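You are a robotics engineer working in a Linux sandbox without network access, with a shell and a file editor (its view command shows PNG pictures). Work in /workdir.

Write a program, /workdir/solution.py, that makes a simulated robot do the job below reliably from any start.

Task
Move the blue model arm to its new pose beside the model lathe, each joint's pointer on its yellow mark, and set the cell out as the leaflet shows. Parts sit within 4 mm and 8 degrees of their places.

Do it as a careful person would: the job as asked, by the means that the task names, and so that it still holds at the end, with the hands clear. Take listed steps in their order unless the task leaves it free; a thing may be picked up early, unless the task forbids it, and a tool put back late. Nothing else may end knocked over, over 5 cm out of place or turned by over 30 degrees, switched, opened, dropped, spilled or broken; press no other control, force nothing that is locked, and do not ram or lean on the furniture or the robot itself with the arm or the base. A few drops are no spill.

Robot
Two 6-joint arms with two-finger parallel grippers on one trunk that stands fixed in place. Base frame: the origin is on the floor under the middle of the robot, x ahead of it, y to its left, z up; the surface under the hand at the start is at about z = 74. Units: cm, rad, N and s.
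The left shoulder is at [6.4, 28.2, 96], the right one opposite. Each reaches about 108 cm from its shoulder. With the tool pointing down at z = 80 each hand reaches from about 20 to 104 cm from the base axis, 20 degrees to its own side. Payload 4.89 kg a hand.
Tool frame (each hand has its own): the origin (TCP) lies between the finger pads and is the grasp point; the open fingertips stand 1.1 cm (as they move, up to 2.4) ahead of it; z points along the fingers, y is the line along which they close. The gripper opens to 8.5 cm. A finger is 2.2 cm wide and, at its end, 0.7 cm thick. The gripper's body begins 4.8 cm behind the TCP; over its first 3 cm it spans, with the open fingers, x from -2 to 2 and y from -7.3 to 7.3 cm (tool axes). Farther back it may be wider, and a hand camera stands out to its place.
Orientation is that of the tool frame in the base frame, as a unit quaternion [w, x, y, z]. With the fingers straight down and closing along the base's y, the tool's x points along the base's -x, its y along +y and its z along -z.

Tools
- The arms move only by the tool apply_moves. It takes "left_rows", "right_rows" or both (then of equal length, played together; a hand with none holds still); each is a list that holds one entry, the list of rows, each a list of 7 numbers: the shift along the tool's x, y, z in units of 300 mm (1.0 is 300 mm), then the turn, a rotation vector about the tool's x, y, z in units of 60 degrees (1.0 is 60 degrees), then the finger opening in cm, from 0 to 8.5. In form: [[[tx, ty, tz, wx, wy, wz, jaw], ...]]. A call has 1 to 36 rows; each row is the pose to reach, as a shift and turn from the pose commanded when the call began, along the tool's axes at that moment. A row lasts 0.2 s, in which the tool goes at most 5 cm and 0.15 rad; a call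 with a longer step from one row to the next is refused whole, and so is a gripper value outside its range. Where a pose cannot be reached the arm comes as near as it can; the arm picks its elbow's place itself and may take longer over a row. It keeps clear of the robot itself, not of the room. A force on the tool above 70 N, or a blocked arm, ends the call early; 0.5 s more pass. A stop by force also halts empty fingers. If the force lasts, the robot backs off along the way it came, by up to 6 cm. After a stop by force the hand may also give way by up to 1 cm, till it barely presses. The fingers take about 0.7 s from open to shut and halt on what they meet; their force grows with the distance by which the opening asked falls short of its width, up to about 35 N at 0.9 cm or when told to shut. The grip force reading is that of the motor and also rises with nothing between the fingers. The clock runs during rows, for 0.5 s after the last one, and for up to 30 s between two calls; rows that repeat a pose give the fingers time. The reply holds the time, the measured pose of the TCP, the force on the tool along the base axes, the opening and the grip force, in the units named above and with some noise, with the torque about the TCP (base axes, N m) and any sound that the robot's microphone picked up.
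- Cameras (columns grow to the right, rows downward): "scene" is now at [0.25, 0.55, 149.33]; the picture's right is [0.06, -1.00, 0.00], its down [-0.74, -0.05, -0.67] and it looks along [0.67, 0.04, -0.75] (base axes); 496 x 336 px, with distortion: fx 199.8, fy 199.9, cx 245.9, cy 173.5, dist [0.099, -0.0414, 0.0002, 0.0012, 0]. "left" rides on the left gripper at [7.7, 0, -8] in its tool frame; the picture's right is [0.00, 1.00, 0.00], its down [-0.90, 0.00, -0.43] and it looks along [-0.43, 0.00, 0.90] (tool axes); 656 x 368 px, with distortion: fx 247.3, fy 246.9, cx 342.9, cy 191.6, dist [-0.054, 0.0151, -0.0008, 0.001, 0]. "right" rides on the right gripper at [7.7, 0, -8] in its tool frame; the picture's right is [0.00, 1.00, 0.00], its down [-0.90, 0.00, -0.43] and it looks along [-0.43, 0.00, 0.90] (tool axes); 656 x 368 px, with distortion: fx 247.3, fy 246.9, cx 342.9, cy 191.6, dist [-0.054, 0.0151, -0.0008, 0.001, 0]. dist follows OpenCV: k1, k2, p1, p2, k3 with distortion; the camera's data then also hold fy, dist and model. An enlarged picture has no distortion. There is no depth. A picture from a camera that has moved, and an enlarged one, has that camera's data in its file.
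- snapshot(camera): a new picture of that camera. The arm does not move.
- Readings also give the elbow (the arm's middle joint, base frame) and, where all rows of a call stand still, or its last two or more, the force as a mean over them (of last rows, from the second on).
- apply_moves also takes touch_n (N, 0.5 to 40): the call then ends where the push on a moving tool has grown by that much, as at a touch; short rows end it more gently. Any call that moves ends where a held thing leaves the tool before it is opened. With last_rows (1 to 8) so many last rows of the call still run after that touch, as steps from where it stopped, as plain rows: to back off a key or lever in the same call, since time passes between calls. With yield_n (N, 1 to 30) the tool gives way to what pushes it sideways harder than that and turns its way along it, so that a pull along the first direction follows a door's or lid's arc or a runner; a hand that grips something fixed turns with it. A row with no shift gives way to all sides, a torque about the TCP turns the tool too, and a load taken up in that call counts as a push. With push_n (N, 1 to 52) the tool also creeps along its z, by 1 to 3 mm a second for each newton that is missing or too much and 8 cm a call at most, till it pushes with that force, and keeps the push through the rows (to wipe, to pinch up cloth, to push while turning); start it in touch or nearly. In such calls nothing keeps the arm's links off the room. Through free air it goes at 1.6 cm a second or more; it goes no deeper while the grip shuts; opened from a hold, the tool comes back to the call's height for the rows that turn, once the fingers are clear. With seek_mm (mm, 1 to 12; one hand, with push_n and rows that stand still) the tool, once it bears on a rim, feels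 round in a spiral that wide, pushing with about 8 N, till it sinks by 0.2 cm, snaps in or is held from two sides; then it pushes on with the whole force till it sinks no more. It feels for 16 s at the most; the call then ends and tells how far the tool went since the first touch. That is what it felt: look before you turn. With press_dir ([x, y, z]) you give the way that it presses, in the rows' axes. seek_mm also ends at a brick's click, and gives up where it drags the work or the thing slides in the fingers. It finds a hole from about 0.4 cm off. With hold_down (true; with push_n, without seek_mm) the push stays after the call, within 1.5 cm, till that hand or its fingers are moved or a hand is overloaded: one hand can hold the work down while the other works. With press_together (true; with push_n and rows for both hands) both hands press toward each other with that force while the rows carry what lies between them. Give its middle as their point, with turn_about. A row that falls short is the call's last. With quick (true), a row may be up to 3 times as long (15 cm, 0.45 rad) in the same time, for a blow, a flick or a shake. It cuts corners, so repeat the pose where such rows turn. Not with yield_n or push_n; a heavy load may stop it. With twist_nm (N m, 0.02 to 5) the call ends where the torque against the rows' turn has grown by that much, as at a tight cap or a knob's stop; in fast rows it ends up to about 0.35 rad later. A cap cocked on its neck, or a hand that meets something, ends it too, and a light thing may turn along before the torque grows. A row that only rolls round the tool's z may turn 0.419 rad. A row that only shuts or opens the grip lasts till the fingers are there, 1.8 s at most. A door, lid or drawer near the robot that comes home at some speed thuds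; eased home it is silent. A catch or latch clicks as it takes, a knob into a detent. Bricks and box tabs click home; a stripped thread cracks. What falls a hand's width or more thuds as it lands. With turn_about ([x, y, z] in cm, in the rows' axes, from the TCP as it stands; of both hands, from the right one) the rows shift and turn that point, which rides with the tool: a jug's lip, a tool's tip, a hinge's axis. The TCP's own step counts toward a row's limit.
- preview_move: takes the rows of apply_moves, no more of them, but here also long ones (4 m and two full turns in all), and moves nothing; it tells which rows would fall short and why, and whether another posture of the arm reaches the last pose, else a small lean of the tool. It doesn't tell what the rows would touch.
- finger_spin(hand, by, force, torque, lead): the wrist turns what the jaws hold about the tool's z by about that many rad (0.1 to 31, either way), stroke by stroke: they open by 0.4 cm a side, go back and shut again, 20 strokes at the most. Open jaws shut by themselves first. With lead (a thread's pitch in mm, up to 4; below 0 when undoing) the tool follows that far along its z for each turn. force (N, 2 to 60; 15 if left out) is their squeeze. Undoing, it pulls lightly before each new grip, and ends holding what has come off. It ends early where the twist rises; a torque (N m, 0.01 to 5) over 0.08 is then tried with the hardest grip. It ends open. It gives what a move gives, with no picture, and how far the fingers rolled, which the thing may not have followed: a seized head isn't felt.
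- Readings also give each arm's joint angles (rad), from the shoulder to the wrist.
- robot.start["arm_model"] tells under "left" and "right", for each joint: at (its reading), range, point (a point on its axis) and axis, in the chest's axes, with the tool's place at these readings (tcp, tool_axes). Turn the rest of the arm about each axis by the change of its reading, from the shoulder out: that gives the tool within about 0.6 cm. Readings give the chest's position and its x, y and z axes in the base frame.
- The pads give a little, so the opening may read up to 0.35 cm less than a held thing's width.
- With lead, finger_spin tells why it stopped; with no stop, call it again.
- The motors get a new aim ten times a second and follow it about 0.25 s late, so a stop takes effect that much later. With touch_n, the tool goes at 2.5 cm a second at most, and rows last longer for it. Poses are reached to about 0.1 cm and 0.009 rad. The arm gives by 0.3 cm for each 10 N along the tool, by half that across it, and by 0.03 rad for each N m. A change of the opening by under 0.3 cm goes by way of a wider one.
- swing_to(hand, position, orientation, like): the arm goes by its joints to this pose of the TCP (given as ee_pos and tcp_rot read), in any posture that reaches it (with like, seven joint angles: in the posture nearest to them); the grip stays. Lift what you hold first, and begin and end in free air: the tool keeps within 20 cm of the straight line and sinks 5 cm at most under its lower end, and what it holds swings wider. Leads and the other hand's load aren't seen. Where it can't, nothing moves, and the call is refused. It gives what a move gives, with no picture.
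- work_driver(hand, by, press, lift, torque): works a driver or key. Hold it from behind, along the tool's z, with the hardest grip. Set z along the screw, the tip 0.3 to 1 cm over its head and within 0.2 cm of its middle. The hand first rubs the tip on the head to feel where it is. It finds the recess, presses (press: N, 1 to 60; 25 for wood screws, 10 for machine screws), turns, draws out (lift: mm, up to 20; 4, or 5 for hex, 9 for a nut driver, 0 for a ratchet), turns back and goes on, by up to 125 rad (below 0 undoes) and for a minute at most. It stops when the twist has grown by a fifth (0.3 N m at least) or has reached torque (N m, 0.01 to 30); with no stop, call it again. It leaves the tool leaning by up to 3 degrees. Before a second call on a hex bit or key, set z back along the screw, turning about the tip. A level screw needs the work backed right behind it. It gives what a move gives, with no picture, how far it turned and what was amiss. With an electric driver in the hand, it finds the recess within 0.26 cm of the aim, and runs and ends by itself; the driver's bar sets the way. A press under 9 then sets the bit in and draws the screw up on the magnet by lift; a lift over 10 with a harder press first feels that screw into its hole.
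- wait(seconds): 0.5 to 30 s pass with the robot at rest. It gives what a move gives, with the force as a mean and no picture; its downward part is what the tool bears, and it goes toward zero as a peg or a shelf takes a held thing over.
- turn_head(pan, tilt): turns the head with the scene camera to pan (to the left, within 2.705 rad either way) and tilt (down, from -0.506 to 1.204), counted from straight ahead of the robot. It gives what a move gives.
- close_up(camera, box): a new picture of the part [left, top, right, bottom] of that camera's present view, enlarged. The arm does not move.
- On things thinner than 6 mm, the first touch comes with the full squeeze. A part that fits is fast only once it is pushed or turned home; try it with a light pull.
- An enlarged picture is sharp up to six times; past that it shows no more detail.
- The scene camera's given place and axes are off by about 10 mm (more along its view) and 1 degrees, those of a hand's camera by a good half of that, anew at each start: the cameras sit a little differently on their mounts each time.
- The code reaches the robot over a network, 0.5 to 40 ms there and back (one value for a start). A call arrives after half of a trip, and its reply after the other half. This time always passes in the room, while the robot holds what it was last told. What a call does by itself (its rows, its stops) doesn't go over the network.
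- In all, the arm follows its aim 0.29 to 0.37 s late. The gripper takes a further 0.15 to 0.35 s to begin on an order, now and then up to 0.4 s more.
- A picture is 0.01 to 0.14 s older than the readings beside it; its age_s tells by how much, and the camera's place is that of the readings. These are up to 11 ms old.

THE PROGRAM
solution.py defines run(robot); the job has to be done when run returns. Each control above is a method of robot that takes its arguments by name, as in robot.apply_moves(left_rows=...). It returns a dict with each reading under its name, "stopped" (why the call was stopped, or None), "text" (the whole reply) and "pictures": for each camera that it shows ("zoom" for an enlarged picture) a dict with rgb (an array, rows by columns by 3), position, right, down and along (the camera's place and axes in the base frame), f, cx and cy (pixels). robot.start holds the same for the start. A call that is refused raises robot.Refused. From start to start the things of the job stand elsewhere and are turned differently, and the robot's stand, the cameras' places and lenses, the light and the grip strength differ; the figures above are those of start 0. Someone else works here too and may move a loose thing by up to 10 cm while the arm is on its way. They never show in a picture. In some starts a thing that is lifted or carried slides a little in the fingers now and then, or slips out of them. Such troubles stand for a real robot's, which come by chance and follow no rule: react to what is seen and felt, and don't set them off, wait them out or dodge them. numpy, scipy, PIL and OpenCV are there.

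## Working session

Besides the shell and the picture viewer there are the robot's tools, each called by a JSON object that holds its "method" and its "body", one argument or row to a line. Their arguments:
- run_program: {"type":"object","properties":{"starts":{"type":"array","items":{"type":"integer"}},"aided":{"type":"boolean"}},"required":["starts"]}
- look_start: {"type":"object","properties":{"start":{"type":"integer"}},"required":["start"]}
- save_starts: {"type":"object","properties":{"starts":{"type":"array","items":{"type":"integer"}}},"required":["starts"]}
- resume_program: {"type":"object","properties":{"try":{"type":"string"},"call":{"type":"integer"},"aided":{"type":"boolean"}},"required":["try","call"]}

Start 0 reads:
clock: 0.0
left_ee_pos: [59.53, 29.99, 113.77]
left_tcp_rot: [0.0, 0.0, 1.0, 0.0]
left_force: [-1.0, 0.2, 0.2]
left_moment: [-0.02, 0.01, 0.0]
left_finger_gap: 8.53
left_grasp_force: 0.0
left_joint angles: [-0.026, 0.094, 0.0, 1.485, 1.58, 1.571, -0.026]
left_elbow: [9.93, 41.39, 138.39]
right_ee_pos: [53.92, -15.35, 105.59]
right_tcp_rot: [0.0, 0.0, 1.0, 0.0]
right_force: [0.7, -0.2, -0.4]
right_moment: [0.02, 0.02, -0.05]
right_finger_gap: 8.53
right_grasp_force: 0.1
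right_joint angles: [0.262, 0.115, 0.0, 1.672, 1.787, 1.571, 0.26]
right_elbow: [10.58, -40.11, 137.99]
chest position: [0.01, 0.01, 95.98]
chest axes: [[1.0, 0.0, 0.0], [0.0, 1.0, 0.0], [0.0, 0.0, 1.0]]
head pan, tilt: [0.061, 0.841]
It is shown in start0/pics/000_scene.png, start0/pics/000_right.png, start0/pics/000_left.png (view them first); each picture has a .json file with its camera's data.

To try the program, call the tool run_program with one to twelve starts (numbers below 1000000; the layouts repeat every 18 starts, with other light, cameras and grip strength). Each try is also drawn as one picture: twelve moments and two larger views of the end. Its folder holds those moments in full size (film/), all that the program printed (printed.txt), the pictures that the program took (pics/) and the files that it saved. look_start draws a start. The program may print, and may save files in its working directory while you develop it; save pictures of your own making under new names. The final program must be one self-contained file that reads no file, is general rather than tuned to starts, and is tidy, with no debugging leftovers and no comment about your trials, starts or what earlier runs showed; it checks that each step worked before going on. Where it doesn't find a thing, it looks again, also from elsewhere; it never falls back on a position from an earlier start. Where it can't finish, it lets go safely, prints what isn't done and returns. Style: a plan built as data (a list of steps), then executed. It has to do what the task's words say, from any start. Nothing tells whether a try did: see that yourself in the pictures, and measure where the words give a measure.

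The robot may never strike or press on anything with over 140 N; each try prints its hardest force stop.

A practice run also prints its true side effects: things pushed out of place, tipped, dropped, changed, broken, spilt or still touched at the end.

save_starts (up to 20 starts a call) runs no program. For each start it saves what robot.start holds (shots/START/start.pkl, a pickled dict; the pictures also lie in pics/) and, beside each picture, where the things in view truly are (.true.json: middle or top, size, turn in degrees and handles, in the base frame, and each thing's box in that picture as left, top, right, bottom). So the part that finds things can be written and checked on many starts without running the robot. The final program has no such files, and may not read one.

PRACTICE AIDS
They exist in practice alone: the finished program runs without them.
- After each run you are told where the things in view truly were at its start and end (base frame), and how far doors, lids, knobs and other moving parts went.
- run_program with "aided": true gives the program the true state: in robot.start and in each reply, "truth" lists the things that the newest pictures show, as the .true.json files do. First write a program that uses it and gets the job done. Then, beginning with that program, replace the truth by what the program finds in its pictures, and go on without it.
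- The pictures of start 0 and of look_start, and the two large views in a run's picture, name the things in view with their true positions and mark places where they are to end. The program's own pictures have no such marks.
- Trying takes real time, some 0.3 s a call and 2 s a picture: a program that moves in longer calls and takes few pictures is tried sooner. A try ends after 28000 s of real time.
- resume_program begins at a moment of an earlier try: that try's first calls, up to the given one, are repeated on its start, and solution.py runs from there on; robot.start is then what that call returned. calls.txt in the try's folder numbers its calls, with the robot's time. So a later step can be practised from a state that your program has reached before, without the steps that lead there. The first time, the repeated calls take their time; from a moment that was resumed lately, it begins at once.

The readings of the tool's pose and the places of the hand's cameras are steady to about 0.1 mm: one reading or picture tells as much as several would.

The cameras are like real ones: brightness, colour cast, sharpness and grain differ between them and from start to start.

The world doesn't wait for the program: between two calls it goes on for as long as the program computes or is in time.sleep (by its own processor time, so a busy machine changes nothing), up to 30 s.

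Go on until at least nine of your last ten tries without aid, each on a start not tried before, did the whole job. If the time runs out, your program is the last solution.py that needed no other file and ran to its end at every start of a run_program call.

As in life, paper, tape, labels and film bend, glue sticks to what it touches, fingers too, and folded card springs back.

```bash
cd /workdir; ls -laR . | head -50; cat start0/pics/*.json; nproc; free -g; python3 -c "import cv2, scipy, numpy; print(cv2.__version__, scipy.__version__, numpy.__version__)"; pip list 2>/dev/null
```

```text
.:
total 16
drwxr-xr-x  4 agent agent 4096 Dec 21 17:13 .
drwxr-xr-x 22 root  root  4096 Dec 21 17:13 ..
drwxr-xr-x  2 agent agent 4096 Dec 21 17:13 pics
drwxr-xr-x  3 agent agent 4096 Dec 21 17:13 start0

./pics:
total 8
drwxr-xr-x 2 agent agent 4096 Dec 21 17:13 .
drwxr-xr-x 4 agent agent 4096 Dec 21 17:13 ..

./start0:
total 12
drwxr-xr-x 3 agent agent 4096 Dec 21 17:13 .
drwxr-xr-x 4 agent agent 4096 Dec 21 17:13 ..
drwxr-xr-x 2 agent agent 4096 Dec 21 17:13 pics

./start0/pics:
total 808
drwxr-xr-x 2 agent agent   4096 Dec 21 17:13 .
drwxr-xr-x 3 agent agent   4096 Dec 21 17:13 ..
-rw-r--r-- 1 agent agent    270 Jan  1  1970 000_left.json
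-rw-r--r-- 1 agent agent 290524 Jan  1  1970 000_left.png
-rw-r--r-- 1 agent agent    270 Jan  1  1970 000_right.json
-rw-r--r-- 1 agent agent 284352 Jan  1  1970 000_right.png
-rw-r--r-- 1 agent agent    270 Jan  1  1970 000_scene.json
-rw-r--r-- 1 agent agent 227530 Jan  1  1970 000_scene.png
{"position": [51.95, 30.16, 121.74], "right": [-0.0005, 1.0, 0.0006], "down": [0.9021, 0.0003, 0.4315], "along": [0.4315, 0.0008, -0.9021], "f": 247.3, "cx": 342.9, "cy": 191.6, "fy": 246.9, "dist": [-0.054, 0.0151, -0.0008, 0.001, 0], "model": "radial", "age_s": 0.043}{"position": [46.31, -15.32, 113.52], "right": [-0.0003, 1.0, 0.001], "down": [0.9021, -0.0002, 0.4314], "along": [0.4314, 0.001, -0.9021], "f": 247.3, "cx": 342.9, "cy": 191.6, "fy": 246.9, "dist": [-0.054, 0.0151, -0.0008, 0.001, 0], "model": "radial", "age_s": 0.044}{"position": [0.25, 0.55, 149.33], "right": [0.0615, -0.9981, 0.0], "down": [-0.7442, -0.0459, -0.6664], "along": [0.6651, 0.041, -0.7456], "f": 199.8, "cx": 245.9, "cy": 173.5, "fy": 199.9, "dist": [0.099, -0.0414, 0.0002, 0.0012, 0], "model": "radial", "age_s": 0.024}2
               total        used        free      shared  buff/cache   available
Mem:               3           0           3           0           0           3
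Swap:              0           0           0
4.12.0 1.16.1 2.3.5
```

View /workdir/start0/pics/000_scene.png

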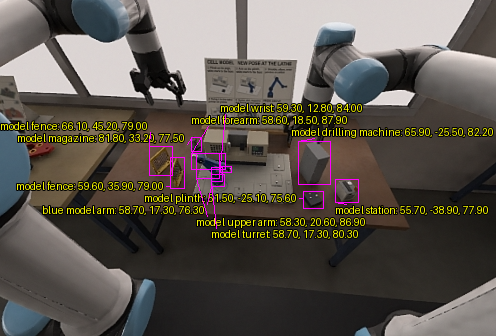

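View /workdir/start0/pics/000_right.png

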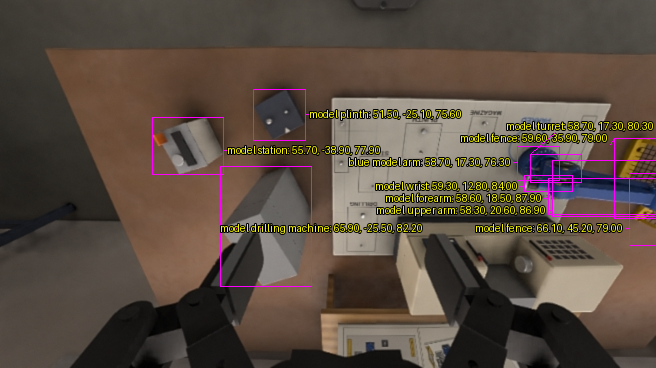

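View /workdir/start0/pics/000_left.png

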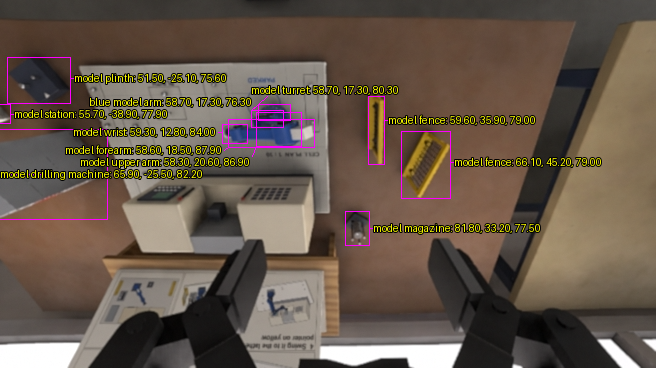

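{"method": "save_starts", "body": {
  "starts": [0,1,2,3,4,5,6,7,8,9,10,11,12,13,14,15,16,17]
}}

```text
shots/0: start.pkl, pics/000_scene.true.json, pics/000_right.true.json, pics/000_left.true.json
shots/1: start.pkl, pics/000_scene.true.json, pics/000_right.true.json, pics/000_left.true.json
shots/2: start.pkl, pics/000_scene.true.json, pics/000_right.true.json, pics/000_left.true.json
shots/3: start.pkl, pics/000_scene.true.json, pics/000_right.true.json, pics/000_left.true.json
shots/4: start.pkl, pics/000_scene.true.json, pics/000_right.true.json, pics/000_left.true.json
shots/5: start.pkl, pics/000_scene.true.json, pics/000_right.true.json, pics/000_left.true.json
shots/6: start.pkl, pics/000_scene.true.json, pics/000_right.true.json, pics/000_left.true.json
shots/7: start.pkl, pics/000_scene.true.json, pics/000_right.true.json, pics/000_left.true.json
shots/8: start.pkl, pics/000_scene.true.json, pics/000_right.true.json, pics/000_left.true.json
shots/9: start.pkl, pics/000_scene.true.json, pics/000_right.true.json, pics/000_left.true.json
shots/10: start.pkl, pics/000_scene.true.json, pics/000_right.true.json, pics/000_left.true.json
shots/11: start.pkl, pics/000_scene.true.json, pics/000_right.true.json, pics/000_left.true.json
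shots/12: start.pkl, pics/000_scene.true.json, pics/000_right.true.json, pics/000_left.true.json
shots/13: start.pkl, pics/000_scene.true.json, pics/000_right.true.json, pics/000_left.true.json
shots/14: start.pkl, pics/000_scene.true.json, pics/000_right.true.json, pics/000_left.true.json
shots/15: start.pkl, pics/000_scene.true.json, pics/000_right.true.json, pics/000_left.true.json
shots/16: start.pkl, pics/000_scene.true.json, pics/000_right.true.json, pics/000_left.true.json
shots/17: start.pkl, pics/000_scene.true.json, pics/000_right.true.json, pics/000_left.true.json
```

```bash
cd /workdir; cat > solution.py <<'EOF'
import numpy as np
def run(robot):
    s = robot.start
    print({k:(v if k!='pictures' else list(v)) for k,v in s.items()})
    r = robot.close_up(camera="scene", box=[200,52,304,122])
    print(r['text'])
    print({k:(v if k!='rgb' else v.shape) for k,v in r['pictures']['zoom'].items()})
    r = robot.close_up(camera="scene", box=[180,125,304,209])
    r = robot.close_up(camera="scene", box=[130,125,230,193])
    r = robot.close_up(camera="scene", box=[280,135,380,215])
    r = robot.close_up(camera="left", box=[70,50,350,230])
    r = robot.close_up(camera="left", box=[200,80,340,170])
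    r = robot.close_up(camera="left", box=[320,85,480,255])
    r = robot.close_up(camera="right", box=[320,85,620,270])
    r = robot.close_up(camera="right", box=[140,80,340,295])
EOF
```

```text
(no output)
```

{"method": "run_program", "body": {
  "starts": [0],
  "aided": true
}}

```text
start 0: the program ran to its end; ended at 0 s after 9 calls; force stops 0; side effects: none; picture: runs/002_start0/film.png
truly, at the start (base frame, cm): model plinth middle [51.5, -25.1, 75.6], turned 116.0 degrees; model station middle [55.7, -38.9, 77.9], turned -74.0 degrees; model drilling machine middle [65.9, -25.5, 82.2], turned 112.0 degrees; model magazine middle [81.8, 33.2, 77.5], turned 146.0 degrees; model fence middle [59.6, 35.9, 79.0], turned -88.0 degrees; model fence middle [66.1, 45.2, 79.0], turned -111.0 degrees; blue model arm middle [58.7, 17.3, 76.3], turned -83.0 degrees; model forearm middle [58.6, 18.5, 87.9], turned to 60.0 degrees (shut -75.0, open 60.0); model upper arm middle [58.3, 20.6, 86.9], turned to -30.0 degrees (shut -60.0, open 75.0); model wrist middle [59.3, 12.8, 84.0], turned to 15.0 degrees (shut -90.0, open 90.0); model turret middle [58.7, 17.3, 80.3], turned to 0.0 degrees (shut -165.0, open 165.0)
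truly, at the end (base frame, cm): model plinth middle [51.5, -25.1, 75.6], turned 116.0 degrees; model station middle [55.7, -38.9, 77.9], turned -74.0 degrees; model drilling machine middle [65.9, -25.5, 82.2], turned 112.0 degrees; model magazine middle [81.8, 33.2, 77.5], turned 146.0 degrees; model fence middle [59.6, 35.9, 79.0], turned -88.0 degrees; model fence middle [66.1, 45.2, 79.0], turned -111.0 degrees; blue model arm middle [58.7, 17.3, 76.3], turned -83.0 degrees; model forearm middle [58.6, 18.5, 87.9], turned to 60.0 degrees (shut -75.0, open 60.0); model upper arm middle [58.3, 20.6, 86.9], turned to -30.0 degrees (shut -60.0, open 75.0); model wrist middle [59.3, 12.8, 84.0], turned to 15.0 degrees (shut -90.0, open 90.0); model turret middle [58.7, 17.3, 80.3], turned to 0.0 degrees (shut -165.0, open 165.0)
truly, parts that move: model forearm turns from -75 (shut) to 60 (open) degrees: 60 at the start, 60 to 60 on the way, 60 at the end; model upper arm turns from -60 (shut) to 75 (open) degrees: -30 at the start, -30 to -30 on the way, -30 at the end; model wrist turns from -90 (shut) to 90 (open) degrees: 15 at the start, 15 to 15 on the way, 15 at the end; model turret turns from -165 (shut) to 165 (open) degrees: 0 at the start, 0 to 0 on the way, 0 at the end
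}, {'name': 'model forearm', 'centre': [58.6, 18.5, 87.9], 'moves': 'turns', 'axis': [0.99, 0.13, 0.0], 'pivot': [58.0, 22.5, 90.3], 'now': 60.0, 'shut_open': [-75.0, 60.0]}, {'name': 'model upper arm', 'centre': [58.3, 20.6, 86.9], 'moves': 'turns', 'axis': [0.99, 0.13, 0.0], 'pivot': [58.7, 17.3, 81.2], 'now': -30.0, 'shut_open': [-60.0, 75.0]}, {'name': 'model wrist', 'centre': [59.3, 12.8, 84.0], 'moves': 'turns', 'axis': [0.99, 0.13, 0.0], 'pivot': [59.1, 14.4, 85.5], 'now': 15.0, 'shut_open': [-90.0, 90.0]}, {'name': 'model turret', 'centre': [58.7, 17.3, 80.3], 'moves': 'turns', 'axis': [0.0, 0.0, 1.0], 'pivot': [58.7, 17.3, 77.4], 'now': 0.0, 'shut_open': [-165.0, 165.0]}], 'pictures': ['scene', 'right', 'left'], 'arm_model': {'left': {'at': [-0.02583, 0.09425, 0.0, 1.4858, 1.58022, 1.57045, -0.02566], 'range': [[-2.96706, 2.96706], [-1.65806, 1.95477], [0.0, 0.0], [0.03491, 2.86234], [-1.15192, 4.76475], [-2.96706, 2.96706], [-3.05433, 3.05433]], 'point': [[6.0, 42.0, 0.0], [6.36, 28.2, 0.0], [6.36, 28.2, 0.0], [10.01, 41.4, 42.31], [49.2, 42.42, 41.95], [49.53, 29.72, 41.95], [59.53, 29.98, 31.95]], 'axis': [[0.0, 0.0, -1.0], [-0.0258, 0.9997, 0.0], [0.0, 0.0, 0.0], [-0.0258, 0.9997, 0.0], [0.0258, -0.9997, 0.0], [0.9997, 0.0258, 0.0002], [-0.0002, 0.0003, 1.0]], 'slides': [False, False, False, False, False, False, False], 'tcp': [59.53, 29.97, 17.75], 'tool_axes': [[-1.0, -0.0002, -0.0002], [-0.0002, 1.0, -0.0003], [0.0002, -0.0003, -1.0]]}, 'right': {'at': [0.26093, 0.11519, 0.0, 1.6722, 1.78757, 1.5708, 0.26093], 'range': [[-2.96706, 2.96706], [-1.65806, 1.95477], [0.0, 0.0], [0.03491, 2.86234], [-1.15192, 4.76475], [-2.96706, 2.96706], [-3.05433, 3.05433]], 'point': [[6.0, -42.0, 0.0], [2.44, -28.67, 0.0], [2.44, -28.67, 0.0], [10.54, -40.06, 42.22], [47.53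, -30.19, 33.79], [44.25, -17.92, 33.79], [53.91, -15.34, 23.79]], 'axis': [[0.0, 0.0, 1.0], [-0.258, 0.9661, 0.0], [0.0, 0.0, 0.0], [-0.258, 0.9661, 0.0], [0.258, -0.9661, 0.0], [-0.9661, -0.258, -0.0001], [0.0001, 0.0, -1.0]], 'slides': [False, False, False, False, False, False, False], 'tcp': [53.91, -15.34, 9.59], 'tool_axes': [[-1.0, 0.0, -0.0001], [0.0, 1.0, 0.0], [0.0001, 0.0, -1.0]]}}}
4.83 times; it has an f, cx and cy of its own
{'position': array([  0.25,   0.55, 149.33]), 'right': array([ 0.0615, -0.9981,  0.    ]), 'down': array([-0.7442, -0.0459, -0.6664]), 'along': array([ 0.6651,  0.041 , -0.7456]), 'f': 964.7, 'cx': 219.5, 'cy': 572.6, 'age_s': 0.027, 'rgb': (331, 496, 3)}
```

```bash
cd /workdir; ls -R runs/002_start0; cat runs/002_start0/printed.txt | head -c 6000; echo; cat shots/0/pics/000_scene.true.json
```

```text
runs/002_start0:
calls.txt
film
film.png
pics
printed.txt
solution.py

runs/002_start0/film:
00_0s.png
01_0s.png
02_0s.png
03_0s.png
04_0s.png
05_0s.png
06_0s.png
07_0s.png
08_0s.png
09_0s.png
10_0s.png
11_0s.png

runs/002_start0/pics:
000_left.json
000_left.png
000_right.json
000_right.png
000_scene.json
000_scene.png
001_zoom.json
001_zoom.png
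002_zoom.json
002_zoom.png
003_zoom.json
003_zoom.png
004_zoom.json
004_zoom.png
005_zoom.json
005_zoom.png
006_zoom.json
006_zoom.png
007_zoom.json
007_zoom.png
008_zoom.json
008_zoom.png
009_zoom.json
009_zoom.png
{'stopped': None, 'text': 'clock: 0.0\nleft_ee_pos: [59.53, 29.99, 113.77]\nleft_tcp_rot: [0.0, 0.0, 1.0, 0.0]\nleft_force: [-1.0, 0.2, 0.2]\nleft_moment: [-0.02, 0.01, 0.0]\nleft_finger_gap: 8.53\nleft_grasp_force: 0.0\nleft_joint angles: [-0.026, 0.094, 0.0, 1.485, 1.58, 1.571, -0.026]\nleft_elbow: [9.93, 41.39, 138.39]\nright_ee_pos: [53.92, -15.35, 105.59]\nright_tcp_rot: [0.0, 0.0, 1.0, 0.0]\nright_force: [0.7, -0.2, -0.4]\nright_moment: [0.02, 0.02, -0.05]\nright_finger_gap: 8.53\nright_grasp_force: 0.1\nright_joint angles: [0.262, 0.115, 0.0, 1.672, 1.787, 1.571, 0.26]\nright_elbow: [10.58, -40.11, 137.99]\nchest position: [0.01, 0.01, 95.98]\nchest axes: [[1.0, 0.0, 0.0], [0.0, 1.0, 0.0], [0.0, 0.0, 1.0]]\nhead pan, tilt: [0.061, 0.841]', 'clock': 0.0, 'left_ee_pos': [59.53, 29.99, 113.77], 'left_tcp_rot': [0.0, 0.0, 1.0, 0.0], 'left_force': [-1.0, 0.2, 0.2], 'left_moment': [-0.02, 0.01, 0.0], 'left_finger_gap': 8.53, 'left_grasp_force': 0.0, 'left_joint angles': [-0.026, 0.094, 0.0, 1.485, 1.58, 1.571, -0.026], 'left_elbow': [9.93, 41.39, 138.39], 'right_ee_pos': [53.92, -15.35, 105.59], 'right_tcp_rot': [0.0, 0.0, 1.0, 0.0], 'right_force': [0.7, -0.2, -0.4], 'right_moment': [0.02, 0.02, -0.05], 'right_finger_gap': 8.53, 'right_grasp_force': 0.1, 'right_joint angles': [0.262, 0.115, 0.0, 1.672, 1.787, 1.571, 0.26], 'right_elbow': [10.58, -40.11, 137.99], 'chest position': [0.01, 0.01, 95.98], 'chest axes': [[1.0, 0.0, 0.0], [0.0, 1.0, 0.0], [0.0, 0.0, 1.0]], 'head pan, tilt': [0.061, 0.841], 'truth': [{'name': 'model plinth', 'centre': [51.5, -25.1,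 75.6], 'size': [5.6, 5.6, 3.3], 'yaw': 116.0, 'tilt': 0, 'foot_top_z': [74.0, 77.3]}, {'name': 'model station', 'centre': [55.7, -38.9, 77.9], 'size': [5.0, 6.6, 7.8], 'yaw': -74.0, 'tilt': 0, 'foot_top_z': [74.0, 81.8]}, {'name': 'model drilling machine', 'centre': [65.9, -25.5, 82.2], 'size': [5.4, 10.0, 16.5], 'yaw': 112.0, 'tilt': 0, 'foot_top_z': [74.0, 90.5]}, {'name': 'model magazine', 'centre': [81.8, 33.2, 77.5], 'size': [4.0, 4.0, 7.0], 'yaw': 146.0, 'tilt': 0, 'foot_top_z': [74.0, 81.0]}, {'name': 'model fence', 'centre': [59.6, 35.9, 79.0], 'size': [2.2, 10.0, 10.0], 'yaw': -88.0, 'tilt': 0, 'foot_top_z': [74.0, 84.0]}, {'name': 'model fence', 'centre': [66.1, 45.2, 79.0], 'size': [2.2, 10.0, 10.0], 'yaw': -111.0, 'tilt': 0, 'foot_top_z': [74.0, 84.0]}, {'name': 'blue model arm', 'centre': [58.7, 17.3, 76.3], 'size': [5.6, 5.6, 2.2], 'yaw': -83.0, 'tilt': 0, 'foot_top_z': [75.2, 77.4]}, {'name': 'model forearm', 'centre': [58.6, 18.5, 87.9], 'moves': 'turns', 'axis': [0.99, 0.13, 0.0], 'pivot': [58.0, 22.5, 90.3], 'now': 60.0, 'shut_open': [-75.0, 60.0]}, {'name': 'model upper arm', 'centre': [58.3, 20.6, 86.9], 'moves': 'turns', 'axis': [0.99, 0.13, 0.0], 'pivot': [58.7, 17.3, 81.2], 'now': -30.0, 'shut_open': [-60.0, 75.0]}, {'name': 'model wrist', 'centre': [59.3, 12.8, 84.0], 'moves': 'turns', 'axis': [0.99, 0.13, 0.0], 'pivot': [59.1, 14.4, 85.5], 'now': 15.0, 'shut_open': [-90.0, 90.0]}, {'name': 'model turret', 'centre': [58.7, 17.3, 80.3], 'moves': 'turns', 'axis': [0.0, 0.0, 1.0], 'pivot': [58.7, 17.3, 77.4], 'now': 0.0, 'shut_open': [-165.0, 165.0]}], 'pictures': ['scene', 'right', 'left'], 'arm_model': {'left': {'at': [-0.02583, 0.09425, 0.0, 1.4858, 1.58022, 1.57045, -0.02566], 'range': [[-2.96706, 2.96706], [-1.65806, 1.95477], [0.0, 0.0], [0.03491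, 2.86234], [-1.15192, 4.76475], [-2.96706, 2.96706], [-3.05433, 3.05433]], 'point': [[6.0, 42.0, 0.0], [6.36, 28.2, 0.0], [6.36, 28.2, 0.0], [10.01, 41.4, 42.31], [49.2, 42.42, 41.95], [49.53, 29.72, 41.95], [59.53, 29.98, 31.95]], 'axis': [[0.0, 0.0, -1.0], [-0.0258, 0.9997, 0.0], [0.0, 0.0, 0.0], [-0.0258, 0.9997, 0.0], [0.0258, -0.9997, 0.0], [0.9997, 0.0258, 0.0002], [-0.0002, 0.0003, 1.0]], 'slides': [False, False, False, False, False, False, False], 'tcp': [59.53, 29.97, 17.75], 'tool_axes': [[-1.0, -0.0002, -0.0002], [-0.0002, 1.0, -0.0003], [0.0002, -0.0003, -1.0]]}, 'right': {'at': [0.26093, 0.11519, 0.0, 1.6722, 1.78757, 1.5708, 0.26093], 'range': [[-2.96706, 2.96706], [-1.65806, 1.95477], [0.0, 0.0], [0.03491, 2.86234], [-1.15192, 4.76475], [-2.96706, 2.96706], [-3.05433, 3.05433]], 'point': [[6.0, -42.0, 0.0], [2.44, -28.67, 0.0], [2.44, -28.67, 0.0], [10.54, -40.06, 42.22], [47.53, -30.19, 33.79], [44.25, -17.92, 33.79], [53.91, -15.34, 23.79]], 'axis': [[0.0, 0.0, 1.0], [-0.258, 0.9661, 0.0], [0.0, 0.0, 0.0], [-0.258, 0.9661, 0.0], [0.258, -0.9661, 0.0], [-0.9661, -0.258, -0.0001], [0.0001, 0.0, -1.0]], 'slides': [False, False, False, False, False, False, False], 'tcp': [53.91, -15.34, 9.59], 'tool_axes': [[-1.0, 0.0, -0.0001], [0.0, 1.0, 0.0], [0.0001, 0.0, -1.0]]}}}
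4.83 times; it has an f, cx and cy of its own
{'position': array([  0.25,   0.55, 149.33]), 'right': array([ 0.0615, -0.9981,  0.    ]), 'down': array([-0.7442, -0.0459, -0.6664]), 'along': array([ 0.6651,  0.041 , -0.7456]), 'f': 964.7, 'cx': 219.5, 'cy': 572.6, 'age_s': 0.027, 'rgb': (331, 496, 3)}

{"time_s": 0.0, "things": [{"name": "model plinth", "centre": [51.5, -25.1, 75.6], "size": [5.6, 5.6, 3.3], "yaw": 116.0, "tilt": 0, "foot_top_z": [74.0, 77.3], "box": [303, 191, 323, 208]}, {"name": "model station", "centre": [55.7, -38.9, 77.9], "size": [5.0, 6.6, 7.8], "yaw": -74.0, "tilt": 0, "foot_top_z": [74.0, 81.8], "box": [335, 179, 358, 202]}, {"name": "model drilling machine", "centre": [65.9, -25.5, 82.2], "size": [5.4, 10.0, 16.5], "yaw": 112.0, "tilt": 0, "foot_top_z": [74.0, 90.5], "box": [298, 141, 330, 184]}, {"name": "model magazine", "centre": [81.8, 33.2, 77.5], "size": [4.0, 4.0, 7.0], "yaw": 146.0, "tilt": 0, "foot_top_z": [74.0, 81.0], "box": [191, 137, 201, 151]}, {"name": "model fence", "centre": [59.6, 35.9, 79.0], "size": [2.2, 10.0, 10.0], "yaw": -88.0, "tilt": 0, "foot_top_z": [74.0, 84.0], "box": [170, 157, 184, 188]}, {"name": "model fence", "centre": [66.1, 45.2, 79.0], "size": [2.2, 10.0, 10.0], "yaw": -111.0, "tilt": 0, "foot_top_z": [74.0, 84.0], "box": [149, 146, 172, 175]}, {"name": "blue model arm", "centre": [58.7, 17.3, 76.3], "size": [5.6, 5.6, 2.2], "yaw": -83.0, "tilt": 0, "foot_top_z": [75.2, 77.4], "box": [211, 174, 224, 186]}, {"name": "model forearm", "centre": [58.6, 18.5, 87.9], "moves": "turns", "axis": [0.99, 0.13, 0.0], "pivot": [58.0, 22.5, 90.3], "now": 60.0, "shut_open": [-75.0, 60.0], "box": [191, 153, 225, 169]}, {"name": "model upper arm", "centre": [58.3, 20.6, 86.9], "moves": "turns", "axis": [0.99, 0.13, 0.0], "pivot":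 [58.7, 17.3, 81.2], "now": -30.0, "shut_open": [-60.0, 75.0], "box": [196, 153, 219, 178]}, {"name": "model wrist", "centre": [59.3, 12.8, 84.0], "moves": "turns", "axis": [0.99, 0.13, 0.0], "pivot": [59.1, 14.4, 85.5], "now": 15.0, "shut_open": [-90.0, 90.0], "box": [220, 166, 231, 172]}, {"name": "model turret", "centre": [58.7, 17.3, 80.3], "moves": "turns", "axis": [0.0, 0.0, 1.0], "pivot": [58.7, 17.3, 77.4], "now": 0.0, "shut_open": [-165.0, 165.0], "box": [211, 167, 222, 181]}]}
```

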